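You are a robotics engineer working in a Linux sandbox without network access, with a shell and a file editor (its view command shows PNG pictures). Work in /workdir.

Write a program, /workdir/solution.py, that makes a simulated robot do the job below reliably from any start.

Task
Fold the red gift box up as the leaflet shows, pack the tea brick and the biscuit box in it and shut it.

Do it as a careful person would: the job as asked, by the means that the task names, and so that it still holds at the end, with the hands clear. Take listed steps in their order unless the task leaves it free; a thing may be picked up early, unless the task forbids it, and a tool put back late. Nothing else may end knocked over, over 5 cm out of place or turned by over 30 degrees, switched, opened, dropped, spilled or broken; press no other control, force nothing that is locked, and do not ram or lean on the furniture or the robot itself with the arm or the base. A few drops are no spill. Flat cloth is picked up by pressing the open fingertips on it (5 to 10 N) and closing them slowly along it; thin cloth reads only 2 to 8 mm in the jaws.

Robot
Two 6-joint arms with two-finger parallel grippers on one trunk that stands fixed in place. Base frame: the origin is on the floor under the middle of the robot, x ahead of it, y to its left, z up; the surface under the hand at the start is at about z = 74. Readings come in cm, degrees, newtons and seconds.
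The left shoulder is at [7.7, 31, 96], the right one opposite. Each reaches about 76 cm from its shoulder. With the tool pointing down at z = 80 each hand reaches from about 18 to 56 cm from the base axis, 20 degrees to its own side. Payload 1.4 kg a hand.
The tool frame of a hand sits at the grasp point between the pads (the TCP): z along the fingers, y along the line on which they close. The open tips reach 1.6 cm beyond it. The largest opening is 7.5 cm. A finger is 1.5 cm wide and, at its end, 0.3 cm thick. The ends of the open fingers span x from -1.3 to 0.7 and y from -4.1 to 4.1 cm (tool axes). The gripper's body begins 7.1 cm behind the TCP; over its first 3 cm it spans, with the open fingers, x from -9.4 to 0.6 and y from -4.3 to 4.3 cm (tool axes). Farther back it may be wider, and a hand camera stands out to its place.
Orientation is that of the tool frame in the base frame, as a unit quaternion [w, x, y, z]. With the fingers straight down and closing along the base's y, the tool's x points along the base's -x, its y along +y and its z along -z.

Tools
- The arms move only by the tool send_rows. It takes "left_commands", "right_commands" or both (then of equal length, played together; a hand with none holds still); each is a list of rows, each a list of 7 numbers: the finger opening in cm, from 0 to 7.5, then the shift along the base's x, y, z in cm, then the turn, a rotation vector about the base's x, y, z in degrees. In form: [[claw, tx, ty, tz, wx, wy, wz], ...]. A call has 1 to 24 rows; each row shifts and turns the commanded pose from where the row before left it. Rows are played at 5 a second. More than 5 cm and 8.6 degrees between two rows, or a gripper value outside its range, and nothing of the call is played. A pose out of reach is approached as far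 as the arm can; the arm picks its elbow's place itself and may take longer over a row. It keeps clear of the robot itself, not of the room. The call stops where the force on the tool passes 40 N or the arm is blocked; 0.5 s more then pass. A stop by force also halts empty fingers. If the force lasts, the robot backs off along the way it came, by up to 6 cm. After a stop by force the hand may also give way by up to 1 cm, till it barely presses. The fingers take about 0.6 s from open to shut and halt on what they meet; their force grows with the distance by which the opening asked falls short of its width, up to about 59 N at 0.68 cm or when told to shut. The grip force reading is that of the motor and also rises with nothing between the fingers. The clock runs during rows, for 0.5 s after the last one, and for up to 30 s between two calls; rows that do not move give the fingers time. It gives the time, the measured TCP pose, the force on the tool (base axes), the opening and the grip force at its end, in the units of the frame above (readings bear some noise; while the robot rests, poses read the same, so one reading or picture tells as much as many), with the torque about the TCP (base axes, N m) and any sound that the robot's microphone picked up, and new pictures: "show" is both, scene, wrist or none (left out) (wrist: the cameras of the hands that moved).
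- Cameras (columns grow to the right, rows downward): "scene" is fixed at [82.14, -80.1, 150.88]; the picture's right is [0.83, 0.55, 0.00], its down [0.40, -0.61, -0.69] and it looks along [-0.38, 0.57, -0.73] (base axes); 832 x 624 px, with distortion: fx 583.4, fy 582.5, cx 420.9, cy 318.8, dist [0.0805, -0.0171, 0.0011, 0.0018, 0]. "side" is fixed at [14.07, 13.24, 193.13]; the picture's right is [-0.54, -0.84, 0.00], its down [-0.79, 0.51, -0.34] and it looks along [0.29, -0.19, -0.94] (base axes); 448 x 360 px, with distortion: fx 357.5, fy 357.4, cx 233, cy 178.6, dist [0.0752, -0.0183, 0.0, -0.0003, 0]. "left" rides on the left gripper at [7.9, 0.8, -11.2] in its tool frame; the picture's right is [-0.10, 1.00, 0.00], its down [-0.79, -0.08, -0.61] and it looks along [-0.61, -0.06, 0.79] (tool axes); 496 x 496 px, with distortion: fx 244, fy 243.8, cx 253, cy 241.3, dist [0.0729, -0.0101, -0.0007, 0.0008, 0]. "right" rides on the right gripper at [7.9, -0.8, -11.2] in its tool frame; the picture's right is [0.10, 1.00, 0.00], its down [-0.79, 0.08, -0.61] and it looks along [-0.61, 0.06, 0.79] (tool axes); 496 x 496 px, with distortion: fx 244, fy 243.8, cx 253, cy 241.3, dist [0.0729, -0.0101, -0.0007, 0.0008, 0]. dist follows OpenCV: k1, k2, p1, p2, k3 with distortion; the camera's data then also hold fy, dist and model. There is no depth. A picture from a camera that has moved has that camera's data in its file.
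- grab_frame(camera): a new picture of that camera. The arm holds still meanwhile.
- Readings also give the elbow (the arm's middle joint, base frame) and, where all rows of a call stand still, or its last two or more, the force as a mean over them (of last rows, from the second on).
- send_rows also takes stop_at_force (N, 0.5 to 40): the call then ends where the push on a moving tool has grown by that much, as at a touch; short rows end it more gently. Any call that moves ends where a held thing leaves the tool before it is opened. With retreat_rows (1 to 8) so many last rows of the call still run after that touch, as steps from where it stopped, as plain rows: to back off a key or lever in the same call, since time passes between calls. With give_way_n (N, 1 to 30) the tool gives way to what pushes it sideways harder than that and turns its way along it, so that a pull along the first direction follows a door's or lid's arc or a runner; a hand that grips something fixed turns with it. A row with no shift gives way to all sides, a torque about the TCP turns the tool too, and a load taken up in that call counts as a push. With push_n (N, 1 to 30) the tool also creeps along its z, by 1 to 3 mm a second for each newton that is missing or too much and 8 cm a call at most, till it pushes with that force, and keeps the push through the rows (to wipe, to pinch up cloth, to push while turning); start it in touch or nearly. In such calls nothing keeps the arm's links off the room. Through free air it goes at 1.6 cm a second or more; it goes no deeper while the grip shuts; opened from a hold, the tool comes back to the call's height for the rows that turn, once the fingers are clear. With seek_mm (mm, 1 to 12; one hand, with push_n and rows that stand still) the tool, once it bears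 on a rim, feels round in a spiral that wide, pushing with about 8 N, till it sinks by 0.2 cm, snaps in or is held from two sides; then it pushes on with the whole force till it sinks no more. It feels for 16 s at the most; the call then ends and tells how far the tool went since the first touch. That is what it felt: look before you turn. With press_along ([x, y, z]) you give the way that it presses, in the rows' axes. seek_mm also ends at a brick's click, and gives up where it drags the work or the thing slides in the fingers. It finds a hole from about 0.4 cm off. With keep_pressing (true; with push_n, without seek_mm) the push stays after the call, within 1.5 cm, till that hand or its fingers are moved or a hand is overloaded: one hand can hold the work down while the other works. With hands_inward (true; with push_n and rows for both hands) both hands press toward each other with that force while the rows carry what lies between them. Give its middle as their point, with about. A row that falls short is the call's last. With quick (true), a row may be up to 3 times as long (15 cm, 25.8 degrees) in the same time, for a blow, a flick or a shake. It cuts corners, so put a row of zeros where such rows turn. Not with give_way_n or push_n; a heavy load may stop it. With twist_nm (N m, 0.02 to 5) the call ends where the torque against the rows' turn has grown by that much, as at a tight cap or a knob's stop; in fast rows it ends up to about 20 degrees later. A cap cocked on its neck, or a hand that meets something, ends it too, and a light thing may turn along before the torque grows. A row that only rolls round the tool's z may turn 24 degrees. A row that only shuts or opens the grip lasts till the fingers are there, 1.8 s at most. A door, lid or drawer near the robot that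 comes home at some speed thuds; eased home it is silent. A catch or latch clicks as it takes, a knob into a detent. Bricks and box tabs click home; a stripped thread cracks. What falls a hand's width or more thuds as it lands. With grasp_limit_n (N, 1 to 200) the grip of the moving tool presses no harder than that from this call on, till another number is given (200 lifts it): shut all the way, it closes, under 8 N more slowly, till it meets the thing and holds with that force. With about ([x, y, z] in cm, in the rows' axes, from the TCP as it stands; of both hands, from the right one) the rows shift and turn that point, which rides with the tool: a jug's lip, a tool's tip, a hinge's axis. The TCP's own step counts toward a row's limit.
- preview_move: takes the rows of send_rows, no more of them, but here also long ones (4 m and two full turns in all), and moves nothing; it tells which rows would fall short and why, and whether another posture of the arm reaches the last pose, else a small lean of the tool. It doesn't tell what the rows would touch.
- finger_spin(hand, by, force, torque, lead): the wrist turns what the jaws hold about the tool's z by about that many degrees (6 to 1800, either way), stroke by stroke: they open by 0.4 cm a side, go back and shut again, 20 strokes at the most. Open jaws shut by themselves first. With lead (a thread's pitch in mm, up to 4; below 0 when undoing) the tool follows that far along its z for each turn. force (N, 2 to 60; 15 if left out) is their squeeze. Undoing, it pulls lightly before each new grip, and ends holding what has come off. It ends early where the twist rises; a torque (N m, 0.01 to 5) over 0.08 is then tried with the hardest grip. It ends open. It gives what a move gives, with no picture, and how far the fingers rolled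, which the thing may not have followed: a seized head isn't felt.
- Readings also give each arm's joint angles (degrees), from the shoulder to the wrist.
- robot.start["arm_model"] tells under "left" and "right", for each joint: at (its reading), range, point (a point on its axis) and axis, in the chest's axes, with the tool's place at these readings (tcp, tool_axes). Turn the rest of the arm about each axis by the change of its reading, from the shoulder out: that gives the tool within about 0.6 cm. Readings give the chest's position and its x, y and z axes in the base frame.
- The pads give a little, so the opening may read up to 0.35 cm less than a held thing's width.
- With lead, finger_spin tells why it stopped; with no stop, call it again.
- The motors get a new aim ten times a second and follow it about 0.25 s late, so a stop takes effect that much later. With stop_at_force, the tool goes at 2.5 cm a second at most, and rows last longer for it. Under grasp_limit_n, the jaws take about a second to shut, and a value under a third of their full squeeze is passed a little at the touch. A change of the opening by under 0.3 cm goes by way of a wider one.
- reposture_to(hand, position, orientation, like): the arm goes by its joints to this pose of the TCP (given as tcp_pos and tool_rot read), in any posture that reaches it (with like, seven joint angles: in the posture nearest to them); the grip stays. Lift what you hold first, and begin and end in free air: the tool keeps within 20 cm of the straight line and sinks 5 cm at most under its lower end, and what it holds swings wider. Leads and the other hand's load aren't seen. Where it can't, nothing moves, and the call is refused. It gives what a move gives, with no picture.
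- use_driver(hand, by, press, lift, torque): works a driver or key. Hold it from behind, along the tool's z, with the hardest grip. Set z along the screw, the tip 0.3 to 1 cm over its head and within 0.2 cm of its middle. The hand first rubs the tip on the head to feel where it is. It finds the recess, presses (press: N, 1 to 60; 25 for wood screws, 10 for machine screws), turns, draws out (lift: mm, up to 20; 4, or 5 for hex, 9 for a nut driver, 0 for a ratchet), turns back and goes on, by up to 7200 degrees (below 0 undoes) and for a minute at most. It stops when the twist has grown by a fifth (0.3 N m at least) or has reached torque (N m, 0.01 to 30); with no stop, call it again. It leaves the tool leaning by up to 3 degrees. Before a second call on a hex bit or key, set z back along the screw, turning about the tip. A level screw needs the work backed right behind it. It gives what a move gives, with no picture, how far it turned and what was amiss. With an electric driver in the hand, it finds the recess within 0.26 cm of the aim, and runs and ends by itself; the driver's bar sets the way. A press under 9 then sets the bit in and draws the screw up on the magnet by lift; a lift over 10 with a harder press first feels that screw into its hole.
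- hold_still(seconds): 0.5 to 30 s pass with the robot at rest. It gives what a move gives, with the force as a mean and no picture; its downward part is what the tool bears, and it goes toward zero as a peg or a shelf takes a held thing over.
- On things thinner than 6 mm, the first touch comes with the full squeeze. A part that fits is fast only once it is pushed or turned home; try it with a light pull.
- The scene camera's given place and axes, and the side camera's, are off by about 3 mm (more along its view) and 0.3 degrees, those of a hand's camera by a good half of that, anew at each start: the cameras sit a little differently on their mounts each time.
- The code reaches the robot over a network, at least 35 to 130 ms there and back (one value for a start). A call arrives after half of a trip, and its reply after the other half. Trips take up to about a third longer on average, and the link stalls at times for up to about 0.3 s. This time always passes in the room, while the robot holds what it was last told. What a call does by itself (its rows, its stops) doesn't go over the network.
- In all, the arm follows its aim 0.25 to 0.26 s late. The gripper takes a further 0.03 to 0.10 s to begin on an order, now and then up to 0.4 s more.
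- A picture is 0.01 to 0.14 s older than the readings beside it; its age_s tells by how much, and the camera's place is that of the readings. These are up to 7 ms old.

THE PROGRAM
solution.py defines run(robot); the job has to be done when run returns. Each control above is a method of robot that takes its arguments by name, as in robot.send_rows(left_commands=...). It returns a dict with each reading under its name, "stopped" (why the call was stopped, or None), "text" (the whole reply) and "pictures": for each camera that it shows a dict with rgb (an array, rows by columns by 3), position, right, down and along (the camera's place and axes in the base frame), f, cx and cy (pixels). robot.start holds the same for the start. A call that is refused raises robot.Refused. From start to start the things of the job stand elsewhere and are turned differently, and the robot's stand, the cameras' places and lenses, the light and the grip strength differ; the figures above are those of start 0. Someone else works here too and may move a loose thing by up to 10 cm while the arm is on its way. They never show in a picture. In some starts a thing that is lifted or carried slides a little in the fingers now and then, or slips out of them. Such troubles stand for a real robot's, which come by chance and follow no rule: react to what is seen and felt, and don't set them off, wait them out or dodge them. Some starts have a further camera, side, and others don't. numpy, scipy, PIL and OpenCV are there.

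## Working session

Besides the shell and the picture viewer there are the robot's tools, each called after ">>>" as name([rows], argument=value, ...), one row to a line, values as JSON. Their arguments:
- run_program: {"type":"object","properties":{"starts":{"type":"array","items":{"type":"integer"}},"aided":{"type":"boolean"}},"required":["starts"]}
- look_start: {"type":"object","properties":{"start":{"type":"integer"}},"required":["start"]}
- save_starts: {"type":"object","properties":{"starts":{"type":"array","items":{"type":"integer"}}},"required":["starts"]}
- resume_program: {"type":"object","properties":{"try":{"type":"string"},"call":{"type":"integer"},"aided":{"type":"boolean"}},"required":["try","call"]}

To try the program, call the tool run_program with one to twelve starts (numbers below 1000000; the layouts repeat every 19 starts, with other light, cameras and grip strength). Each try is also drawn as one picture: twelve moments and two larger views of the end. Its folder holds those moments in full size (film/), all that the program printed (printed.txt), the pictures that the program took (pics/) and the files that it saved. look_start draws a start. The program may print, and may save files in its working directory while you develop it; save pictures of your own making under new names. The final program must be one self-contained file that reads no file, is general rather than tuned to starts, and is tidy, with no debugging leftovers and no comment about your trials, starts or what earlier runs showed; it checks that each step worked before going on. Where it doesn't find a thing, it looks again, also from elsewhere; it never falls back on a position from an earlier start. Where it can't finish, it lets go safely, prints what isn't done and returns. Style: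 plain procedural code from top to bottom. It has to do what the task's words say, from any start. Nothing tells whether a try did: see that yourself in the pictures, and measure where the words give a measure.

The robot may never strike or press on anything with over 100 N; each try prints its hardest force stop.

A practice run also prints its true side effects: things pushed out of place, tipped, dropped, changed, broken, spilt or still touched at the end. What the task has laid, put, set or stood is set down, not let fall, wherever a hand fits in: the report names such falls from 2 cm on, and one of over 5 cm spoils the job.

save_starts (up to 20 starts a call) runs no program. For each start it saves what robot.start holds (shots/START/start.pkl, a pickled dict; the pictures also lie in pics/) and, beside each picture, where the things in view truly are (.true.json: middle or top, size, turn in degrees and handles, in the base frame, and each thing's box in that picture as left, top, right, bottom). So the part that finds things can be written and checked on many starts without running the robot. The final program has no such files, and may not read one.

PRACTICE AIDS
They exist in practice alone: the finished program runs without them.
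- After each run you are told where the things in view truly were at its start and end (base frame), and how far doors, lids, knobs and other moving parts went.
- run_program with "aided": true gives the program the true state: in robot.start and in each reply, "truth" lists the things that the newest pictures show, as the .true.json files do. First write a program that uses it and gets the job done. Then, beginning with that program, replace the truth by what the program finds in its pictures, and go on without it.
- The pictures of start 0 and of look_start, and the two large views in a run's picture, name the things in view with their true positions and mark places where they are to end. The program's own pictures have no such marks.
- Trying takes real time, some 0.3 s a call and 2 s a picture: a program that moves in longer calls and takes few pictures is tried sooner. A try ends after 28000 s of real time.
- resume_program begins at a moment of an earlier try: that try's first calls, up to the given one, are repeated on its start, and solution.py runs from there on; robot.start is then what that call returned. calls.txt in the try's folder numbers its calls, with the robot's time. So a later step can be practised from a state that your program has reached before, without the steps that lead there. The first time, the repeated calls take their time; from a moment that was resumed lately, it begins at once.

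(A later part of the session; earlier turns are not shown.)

```bash
cd /workdir; ls; wc -l dev/*.py; cat build.sh
```

```text
__pycache__
build.sh
dev
pics
runs
shots
solution.py
start0
     7 dev/L.py
    20 dev/a1.py
    42 dev/a2.py
    11 dev/a3.py
    39 dev/common.py
    78 dev/dbg.py
   112 dev/dry.py
    15 dev/e.py
    18 dev/e1.py
    19 dev/e2.py
    18 dev/e3.py
    33 dev/e4.py
    21 dev/e5.py
    19 dev/e6.py
    13 dev/e_190.py
    22 dev/e_cal.py
   193 dev/est.py
   105 dev/find.py
    96 dev/k.py
    24 dev/kin0.py
    29 dev/m0.py
   168 dev/mot.py
     4 dev/q.py
    33 dev/shape.py
   548 dev/steps.py
   165 dev/steps_old.py
    31 dev/t1.py
    26 dev/t2.py
    18 dev/t3.py
    12 dev/t4.py
   170 dev/v.py
  2109 total
#!/bin/bash
cd /workdir; cat dev/k.py dev/v.py dev/est.py dev/find.py dev/mot.py dev/shape.py dev/steps.py dev/dbg.py "$@" > solution.py; python3 -m py_compile solution.py
```

```bash
cd /workdir; cat dev/k.py dev/v.py dev/est.py
```

```text
import re

import numpy as np
import cv2
from scipy.optimize import minimize
from scipy.spatial.transform import Rotation as Rot

HANDS = ("left", "right")
SIDE = {"left": 1.0, "right": -1.0}
TABLE_Z = 74.0

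# ---------------------------------------------------------------- arm kinematics
JOINT_LO = np.array([-148.0, -88.0, 2.0, -88.0, 2.0, -118.0])
JOINT_HI = np.array([173.0, 118.0, 175.0, 88.0, 178.0, 118.0])
UPPER, FORE_X, FORE_Z, WRIST = 26.4, 24.5, 6.0, 7.4
TCP_FROM_WRIST = np.array([4.4, 0.0, 16.63])
DOWN = np.diag([-1.0, 1.0, -1.0])


def rot_x(a):
    c, s = np.cos(np.radians(a)), np.sin(np.radians(a))
    return np.array([[1, 0, 0], [0, c, -s], [0, s, c]])


def rot_y(a):
    c, s = np.cos(np.radians(a)), np.sin(np.radians(a))
    return np.array([[c, 0, s], [0, 1, 0], [-s, 0, c]])


def rot_z(a):
    c, s = np.cos(np.radians(a)), np.sin(np.radians(a))
    return np.array([[c, -s, 0], [s, c, 0], [0, 0, 1]])


def arm_chain(hand, q):
    """Points on the six joint axes, the axes, and the tool's place and axes."""
    s = SIDE[hand]
    base = np.array([6.0, 30.0 * s, 96.0])
    r1 = rot_z(-s * q[0])
    shoulder = base + r1[:, 0] * 2.0
    r2 = r1 @ rot_y(q[1])
    elbow = shoulder + r2[:, 2] * UPPER
    r3 = r2 @ rot_y(q[2] - 90)
    pitch = elbow + r3 @ [FORE_X, 0, FORE_Z]
    r4 = r3 @ rot_y(q[3] - 90)
    wrist = pitch - r4[:, 2] * WRIST
    r5 = r4 @ rot_x(s * (q[4] - 90))
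    tool = r5 @ rot_z(s * q[5]) @ DOWN
    points = np.array([base, shoulder, elbow, pitch, wrist, wrist])
    axes = np.array([[0, 0, -s], r1[:, 1], r1[:, 1], r1[:, 1], s * r4[:, 0], s * r5[:, 2]])
    return points, axes, wrist + tool @ TCP_FROM_WRIST, tool


def forward(hand, q):
    return arm_chain(hand, q)[2:]


def inverse(hand, pos, tool):
    """Elbow-up joint angles for a tool pose; the elbow straightens where it is too far."""
    s = SIDE[hand]
    w = pos - tool @ TCP_FROM_WRIST - [6.0, 30.0 * s, 96.0]
    swing = np.degrees(np.arctan2(w[1], w[0]))
    m = rot_z(-swing) @ tool @ DOWN
    lean = np.degrees(np.arctan2(m[0, 2], m[2, 2]))
    yaw = -np.degrees(np.arcsin(np.clip(m[1, 2], -1, 1)))
    roll = np.degrees(np.arctan2(m[1, 0], m[1, 1]))
    x = np.hypot(w[0], w[1]) - 2.0 + WRIST * np.sin(np.radians(lean))
    z = w[2] + WRIST * np.cos(np.radians(lean))
    fore, d = np.hypot(FORE_X, FORE_Z), np.hypot(x, z)
    bend = np.degrees(np.arccos(np.clip((d * d - UPPER ** 2 - fore ** 2) / (2 * UPPER * fore), -1, 1)))
    lift = np.degrees(np.arctan2(x, z) - np.arctan2(fore * np.sin(np.radians(bend)), UPPER + fore * np.cos(np.radians(bend))))
    elbow = bend + np.degrees(np.arctan2(FORE_Z, FORE_X))
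    return np.array([-s * swing, lift, elbow, lean + 180 - lift - elbow, 90 + s * yaw, s * roll])


def joint_room(q):
    """Degrees left to the nearest joint limit, a stretched elbow counting as one."""
    return min(np.min(q - JOINT_LO), np.min(JOINT_HI - q), q[2] - 18.0)


def read_joints(reply, hand):
    return np.delete(np.array(reply[hand + "_joint angles"], float), 2)


def read_pose(reply, hand):
    w, x, y, z = reply[hand + "_tool_rot"]
    return np.array(reply[hand + "_tcp_pos"], float), Rot.from_quat([x, y, z, w]).as_matrix()


def tool_axes(yaw, pitch=0.0, roll=0.0):
    """Fingers down, turned by yaw; pitch leans the tips toward the yaw direction, roll to its left."""
    return rot_z(yaw) @ rot_y(-pitch) @ rot_x(roll) @ DOWN


def turn_between(a, b):
    return Rot.from_matrix(b @ a.T).as_rotvec(degrees=True)

# ---------------------------------------------------------------- the blank
# Box frame: origin under the middle of the floor, x toward the lid, y to the left.
CARD = 0.3


def mirrored(half):
    return half + [(x, -y) for x, y in reversed(half)]


def blank_panels():
    """name: (parent, point on the crease, its axis, outline when flat)"""
    notch = [(-12.38, -1.12), (-11.59, -0.79), (-11.26, 0.0), (-11.59, 0.79), (-12.38, 1.12)]
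    panels = {
        "floor": (None, None, None, mirrored([(-5.9, 9.83), (5.9, 9.83)])),
        "front": ("floor", (-5.9, 0), (0, 1), mirrored([(-12.38, 9.5), (-5.9, 9.5)]) + notch),
        "back": ("floor", (5.9, 0), (0, -1), mirrored([(5.9, 9.5), (12.41, 9.5)])),
        "lid": ("back", (12.41, 0), (0, -1), mirrored([(12.41, 8.7), (23.85, 8.7)])),
        "tuck": ("lid", (23.85, 0), (0, -1),
                 mirrored([(23.85, 8.25), (27.8, 8.25), (28.8, 7.98), (29.53, 7.25), (29.8, 6.25)])),
    }
    ear = [(6.25, 9.5), (6.25, 14.55), (6.65, 14.97), (10.7, 14.97), (12.1, 12.15), (12.1, 9.5)]
    wing = [(12.55, 8.7), (13.0, 9.97), (13.8, 11.27), (15.5, 12.92), (17.75, 14.3), (21.3, 14.3), (23.3, 8.7)]
    for hand, s in SIDE.items():
        for name, parent, y, outline in (
                ("front ear", "front", 9.5, [(-x, y) for x, y in ear]),
                ("back ear", "back", 9.5, ear),
                ("outer", "floor", 9.83, [(-6.04, 9.83), (-6.04, 16.35), (6.04, 16.35), (6.04, 9.83)]),
                ("top", hand + " outer", 16.32, [(-5.6, 16.32), (-5.6, 17.01), (5.6, 17.01), (5.6, 16.32)]),
                ("inner", hand + " top", 17.01, [(-5.6, 17.01), (-5.35, 23.35), (5.35, 23.35), (5.6, 17.01)]),
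                ("wing", "lid", 8.7, wing)):
            panels[hand + " " + name] = (parent, (0, s * y), (s, 0), [(x, s * y) for x, y in outline])
    return panels


PANELS = blank_panels()
NAMES = list(PANELS)


def panel_frames(place, angles):
    """For each panel the turn and shift that take its flat points to the base frame."""
    frames = {"floor": (rot_z(place[2]), np.array([place[0], place[1], TABLE_Z + CARD / 2]))}
    for name, (parent, pivot, axis, _) in PANELS.items():
        if parent:
            a = angles.get(name, 0.0)
            turn = rot_x(a * axis[0]) if axis[0] else rot_y(a * axis[1])
            p = np.array([pivot[0], pivot[1], 0.0])
            r, t = frames[parent]
            frames[name] = (r @ turn, t + r @ (p - turn @ p))
    return frames


def outline_samples(step=0.5):
    """Points along every panel's rim on both faces: panel, point, direction, outward direction."""
    rows = []
    for i, name in enumerate(NAMES):
        poly = np.array(PANELS[name][3], float)
        ahead = np.roll(poly, -1, 0)
        sense = np.sign(np.sum(poly[:, 0] * ahead[:, 1] - poly[:, 1] * ahead[:, 0]))
        for a, b in zip(poly, ahead):
            length = np.linalg.norm(b - a)
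            d = (b - a) / length
            n = max(1, int(round(length / step)))
            for k in range(n):
                for z in (-CARD / 2, CARD / 2):
                    rows.append([i, *(a + d * length * (k + 0.5) / n), z, *d, 0, sense * d[1], -sense * d[0], 0])
    rows = np.array(rows)
    return rows[:, 0].astype(int), rows[:, 1:4], rows[:, 4:7], rows[:, 7:10]


RIM_PANEL, RIM_POINT, RIM_ALONG, RIM_OUT = outline_samples()


def carried(frames, panel, points, shift=True):
    r = np.array([frames[n][0] for n in NAMES])[panel]
    out = np.einsum("nij,nj->ni", r, points)
    return out + np.array([frames[n][1] for n in NAMES])[panel] if shift else out


# ---------------------------------------------------------------- pictures
def make_view(pic):
    """A picture without lens distortion, with its colour measures and its camera."""
    k = np.array([[pic["f"], 0, pic["cx"]], [0, pic.get("fy", pic["f"]), pic["cy"]], [0, 0, 1.0]])
    rgb = cv2.undistort(np.ascontiguousarray(pic["rgb"]), k, np.array(pic.get("dist", np.zeros(5)), float))
    c = cv2.GaussianBlur(rgb.astype(np.float32), (0, 0), 0.7) + 2.0
    r, g, b = c[..., 0], c[..., 1], c[..., 2]
    red, warm, light = (r - g) / (r + g), (g - b) / (g + b), c.max(2)
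    card = (red > 0.35) & (light > 45)
    seen = card.sum() > 300
    return {"k": k, "rgb": rgb, "red": red, "warm": warm, "light": light,
            "level": np.median(red[card]) - 0.16 if seen else 0.29,
            "warm level": np.median(warm[card]) + 0.035 if seen else 0.135, "dark level": 45.0,
            "pos": np.array(pic["position"], float),
            "axes": Rot.from_matrix(np.array([pic["right"], pic["down"], pic["along"]], float).T).as_matrix()}


def to_pixels(k, pos, axes, points):
    c = (points - pos) @ axes
    z = np.maximum(c[..., 2], 1e-3)
    return np.stack([k[0, 0] * c[..., 0] / z + k[0, 2], k[1, 1] * c[..., 1] / z + k[1, 2]], -1), c[..., 2]


def sample(image, uv):
    uv = uv.astype(np.float32)
    if uv.ndim == 2:
        return sample(image, uv[:, None])[:, 0]
    return cv2.remap(image, uv[..., 0], uv[..., 1], cv2.INTER_LINEAR, borderMode=cv2.BORDER_CONSTANT)


def clip_near(points, pos, axes, near=1.5):
    depth = (points - pos) @ axes[:, 2] - near
    if depth.min() > 0:
        return points
    out = []
    for i in range(len(points)):
        if (depth[i - 1] > 0) != (depth[i] > 0):
            out.append(points[i - 1] + (points[i] - points[i - 1]) * depth[i - 1] / (depth[i - 1] - depth[i]))
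        if depth[i] > 0:
            out.append(points[i])
    return np.array(out)


def box_mask(view, pos, axes, frames):
    mask = np.zeros(view["red"].shape, np.uint8)
    for name in NAMES:
        r, t = frames[name]
        flat = np.array(PANELS[name][3], float) @ r[:, :2].T + t
        for z in (-CARD / 2, 0.0, CARD / 2):
            poly = clip_near(flat + z * r[:, 2], pos, axes)
            if len(poly) > 2:
                uv = to_pixels(view["k"], pos, axes, poly)[0]
                cv2.fillPoly(mask, [np.round(uv * 8).astype(np.int32)], 255, cv2.LINE_8, 3)
    return mask


def silhouette(view, pos, axes, frames):
    """The rim points that lie on the box's outline in a view, their pixels and outward normals."""
    world = carried(frames, RIM_PANEL, RIM_POINT)
    uv, depth = to_pixels(view["k"], pos, axes, world)
    d = to_pixels(view["k"], pos, axes, world + 0.1 * carried(frames, RIM_PANEL, RIM_ALONG, False))[0] - uv
    normal = np.stack([d[:, 1], -d[:, 0]], 1) / (np.linalg.norm(d, axis=1, keepdims=True) + 1e-9)
    inward = to_pixels(view["k"], pos, axes, world - 0.5 * carried(frames, RIM_PANEL, RIM_OUT, False))[0] - uv
    normal *= np.where(np.sum(normal * inward, 1) > 0, -1.0, 1.0)[:, None]
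    twin = np.arange(len(uv)) ^ 1
    h, w = view["red"].shape
    keep = (depth > 3) & (np.sum((uv - uv[twin]) * normal, 1) > 0)
    keep &= (uv[:, 0] > 4) & (uv[:, 0] < w - 5) & (uv[:, 1] > 4) & (uv[:, 1] < h - 5)
    index = np.nonzero(keep)[0]
    if len(index):
        mask = box_mask(view, pos, axes, frames)
        free = (sample(mask, uv[index] + 2.2 * normal[index]) < 64) & (sample(mask, uv[index] + 5 * normal[index]) < 64)
        index = index[free]
    return index, uv[index], normal[index]


def find_edges(view, uv, normal, reach):
    """How far along each normal red card gives way to table; nan where it does not."""
    t = np.arange(-reach - 3, reach + 4, dtype=np.float32)
    line = uv[:, None] + normal[:, None] * t[None, :, None]
    red, warm, light = (sample(view[key], line) for key in ("red", "warm", "light"))
    inside, outside = red[:, :-7], red[:, 7:]
    level = view["level"]
    ok = (red[:, 3:-4] >= level) & (red[:, 4:-3] < level) & (inside > level + 0.03) & (outside < level - 0.03)
    ok &= (warm[:, 7:] > view["warm level"]) & (light[:, 7:] > view["dark level"])
    a, b = red[:, 3:-4], red[:, 4:-3]
    where = t[3:-4] + (a - level) / np.maximum(a - b, 1e-6)
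    cost = np.where(ok, np.abs(where), np.inf)
    best = np.argmin(cost, 1)
    rows = np.arange(len(uv))
    return np.where(np.isfinite(cost[rows, best]), where[rows, best], np.nan)

# ---------------------------------------------------------------- what is known, and how well
# One state vector holds the errors of both arms (joint offsets, mount of the arm, mount of its
# camera), those of the fixed cameras, the box's place and the angle of every crease.
ARM_AT = {"left": 0, "right": 18}
CAMERA_AT = {"scene": 36, "side": 42}
PLACE_AT = 48
ANGLE_AT = {name: 50 + i for i, name in enumerate(NAMES) if i}
STATE_SIZE = 50 + len(NAMES)
RAD = np.pi / 180
S = {}


def descends(name, root):
    return name == root or (PANELS[name][0] is not None and descends(PANELS[name][0], root))


RIDES_ON = np.array([[descends(name, root) for root in NAMES[1:]] for name in NAMES], float)


def begin(robot):
    arm = [0.7, 0.7, 0.7, 2.8, 2.8, 2.8, 1.2, 0.9, 0.5, 0.3, 0.4, 0.3, 0.17, 0.12, 0.17, 0.2, 0.25, 0.15]
    fixed = [0.4, 0.4, 0.4, 0.3, 0.3, 0.3]
    S.clear()
    S.update(robot=robot, reply=robot.start, load=None, clicks=0, x=np.zeros(STATE_SIZE),
             cov=np.diag(np.array(arm * 2 + fixed * 2 + [2.0, 2.0, 3.0] + [0.05] * (len(NAMES) - 1)) ** 2),
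             aim={h: read_pose(robot.start, h) for h in HANDS},
             want={h: read_joints(robot.start, h) for h in HANDS},
             drag={h: np.zeros(6) for h in HANDS},
             push={h: np.zeros(3) for h in HANDS},
             extra={h: np.zeros(3) for h in HANDS},
             gap={h: 7.5 for h in HANDS})


def place():
    return S["x"][PLACE_AT:PLACE_AT + 3]


def angles(x=None):
    x = S["x"] if x is None else x
    return {name: x[i] for name, i in ANGLE_AT.items()}


def expect(index, value, spread):
    """Forget what was known of one figure of the state and put a guess in its place."""
    S["x"][index] = value
    S["cov"][index, :] = S["cov"][:, index] = 0.0
    S["cov"][index, index] = spread ** 2


def loosen_place(cm, degrees):
    for i, spread in enumerate((cm, cm, degrees)):
        S["cov"][PLACE_AT + i, PLACE_AT + i] += spread ** 2


def turned(rotvec):
    return Rot.from_rotvec(np.asarray(rotvec) * RAD).as_matrix()


def joint_slack(hand, q, x):
    """True joint angles less the read ones: offsets, and sag and play under the arm's weight."""
    points, axes, _, tool = arm_chain(hand, q)
    masses = ((1, (points[1] + points[2]) / 2, 1.3), (2, (points[2] + points[3]) / 2, 1.0),
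              (3, (points[3] + points[4]) / 2, 0.45), (5, points[4] + tool @ [0.6, 0, 4.8], 1.1))
    load = np.zeros(6)
    for last, centre, kg in masses:
        arm = centre - points[:last + 1]
        load[:last + 1] += (arm[:, 0] * axes[:last + 1, 1] - arm[:, 1] * axes[:last + 1, 0]) * kg * 0.0981
    slack = np.array([0, 0.05, 0, 0.3, 0.3, 0.3]) * load + np.array([0, 0, 0, 0.13, 0.13, 0.13]) * np.tanh(load / 0.1)
    slack[0] = -0.15 * S["drag"][hand][0]
    return x[ARM_AT[hand]:ARM_AT[hand] + 6] + slack


def arm_mount(hand, x):
    i = ARM_AT[hand]
    r = turned(x[i + 9:i + 12] + [0, -0.7, 0])
    foot = np.array([6.0, 30.0 * SIDE[hand], 96.0])
    return r, foot - r @ foot + x[i + 6:i + 9]


def true_chain(hand, q, x):
    points, axes, pos, tool = arm_chain(hand, q + joint_slack(hand, q, x))
    r, t = arm_mount(hand, x)
    return points @ r.T + t, axes @ r.T, r @ pos + t, r @ tool


def joints_for(hand, pos, tool):
    """The joint readings at which the tool truly has this pose."""
    r, t = arm_mount(hand, S["x"])
    q = inverse(hand, r.T @ (pos - t), r.T @ tool)
    return q - joint_slack(hand, q, S["x"])


def hand_pose(hand):
    """Where the tool truly is now."""
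    return true_chain(hand, inverse(hand, *read_pose(S["reply"], hand)), S["x"])[2:]


def screws(points, axes):
    """Twists (per degree) of turns about axes through points, one to a column."""
    return np.vstack([np.cross(points, axes).T, np.asarray(axes).T]) * RAD


def shifts(axes):
    return np.vstack([np.asarray(axes).T, np.zeros((3, len(axes)))])


def view_pose(view, x, wobble):
    """A camera's true place and axes, and how they move with the state and with its own wobble."""
    name = view["name"]
    moves = np.zeros((6, STATE_SIZE))
    if name in HANDS:
        i = ARM_AT[name]
        points, axes, tcp, tool = true_chain(name, view["q"], x)
        pos = tcp + tool @ (view["mount pos"] + x[i + 12:i + 15])
        frame = tool @ turned(x[i + 15:i + 18]) @ view["mount axes"]
        moves[:, i:i + 18] = np.hstack([screws(points, axes), shifts(np.eye(3)), screws([points[0]] * 3, np.eye(3)),
                                        shifts(tool.T), screws([pos] * 3, tool.T)])
    else:
        i = CAMERA_AT[name]
        pos, frame = view["pos"] + x[i:i + 3], turned(x[i + 3:i + 6]) @ view["axes"]
        moves[:, i:i + 6] = np.hstack([shifts(np.eye(3)), screws([pos] * 3, np.eye(3))])
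    own = np.hstack([shifts(np.eye(3)), screws([pos] * 3, np.eye(3))])
    return pos + wobble[:3], turned(wobble[3:]) @ frame, moves, own


def views_of(reply):
    views = []
    for name, pic in reply["pictures"].items():
        view = make_view(pic)
        view["name"] = name
        view["wobble"] = np.array([0.06] * 3 + [0.13] * 3) if name in HANDS else np.full(6, 0.01)
        if name in HANDS:
            pos, tool = read_pose(reply, name)
            view.update({"q": inverse(name, pos, tool), "mount pos": tool.T @ (view["pos"] - pos),
                         "mount axes": tool.T @ view["axes"]})
        views.append(view)
    return views


def edge_terms(view, x, wobble, cov, least, most):
    """Offsets between the box's outline and the picture's edges, and their derivatives."""
    pos, axes, moves, own = view_pose(view, x, wobble)
    frames = panel_frames(x[PLACE_AT:PLACE_AT + 3], angles(x))
    index, uv, normal = silhouette(view, pos, axes, frames)
    if len(index) < 4:
        return None
    panel = RIM_PANEL[index]
    world = carried(frames, panel, RIM_POINT[index])
    c = (world - pos) @ axes
    g = np.stack([normal[:, 0], normal[:, 1], -np.sum(normal * c[:, :2], 1) / c[:, 2]], 1)
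    g = (g * view["k"][0, 0] / c[:, 2:]) @ axes.T
    wrench = np.hstack([g, np.cross(world, g)])
    jac = -wrench @ moves
    jac[:, PLACE_AT:PLACE_AT + 3] = wrench @ np.hstack([shifts(np.eye(3)[:2]), screws([frames["floor"][1]], [[0, 0, 1]])])
    pivots = [frames[n][0] @ [*PANELS[n][1], 0] + frames[n][1] for n in NAMES[1:]]
    creases = [frames[n][0] @ [*PANELS[n][2], 0] for n in NAMES[1:]]
    jac[:, PLACE_AT + 3:] = (wrench @ screws(pivots, creases)) * RIDES_ON[panel]
    doubt = np.sqrt(np.sum((jac @ cov) * jac, 1))
    reach = np.clip(3 * doubt + 2, least, most)
    offset = find_edges(view, uv, normal, int(np.ceil(reach.max())))
    ok = np.abs(np.nan_to_num(offset, nan=1e3)) <= reach
    return offset[ok], jac[ok], -wrench[ok] @ own, reach[ok], panel[ok], len(index)


def fit_views(views, steps=(60, 45, 30, 20, 12, 8, 5, 3, 3)):
    """Bring the state into line with the outline of the box in these views. Returns the share of it found."""
    n = STATE_SIZE
    size = n + 6 * len(views)
    prior = np.zeros((size, size))
    prior[:n, :n] = np.linalg.inv(S["cov"])
    prior[n:, n:] = np.diag(np.concatenate([v["wobble"] for v in views]) ** -2.0)
    start = np.r_[S["x"], np.zeros(size - n)]
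    x = start.copy()
    for most in steps:
        info, pull, found, sought = prior.copy(), prior @ (start - x), 0, 0
        for k, view in enumerate(views):
            own = slice(n + 6 * k, n + 6 * k + 6)
            terms = edge_terms(view, x[:n], x[own], S["cov"], 3, most)
            if terms:
                offset, jac, jac_own, reach, panel, count = terms
                full = np.zeros((len(offset), size))
                full[:, :n], full[:, own] = jac, jac_own
                scale = np.maximum(reach / 4, 0.7)
                weight = 0.15 / (scale ** 2 + offset ** 2)
                info += full.T @ (full * weight[:, None])
                pull += full.T @ (weight * offset)
                found, sought = found + np.sum(np.abs(offset) < 1.5), sought + count
        x += np.linalg.solve(info, pull)
    S["x"], S["cov"] = x[:n], np.linalg.inv(info)[:n, :n]
    for k, view in enumerate(views):
        view["true pos"], view["true axes"] = view_pose(view, S["x"], x[n + 6 * k:n + 6 * k + 6])[:2]
    return found / max(sought, 1)
```

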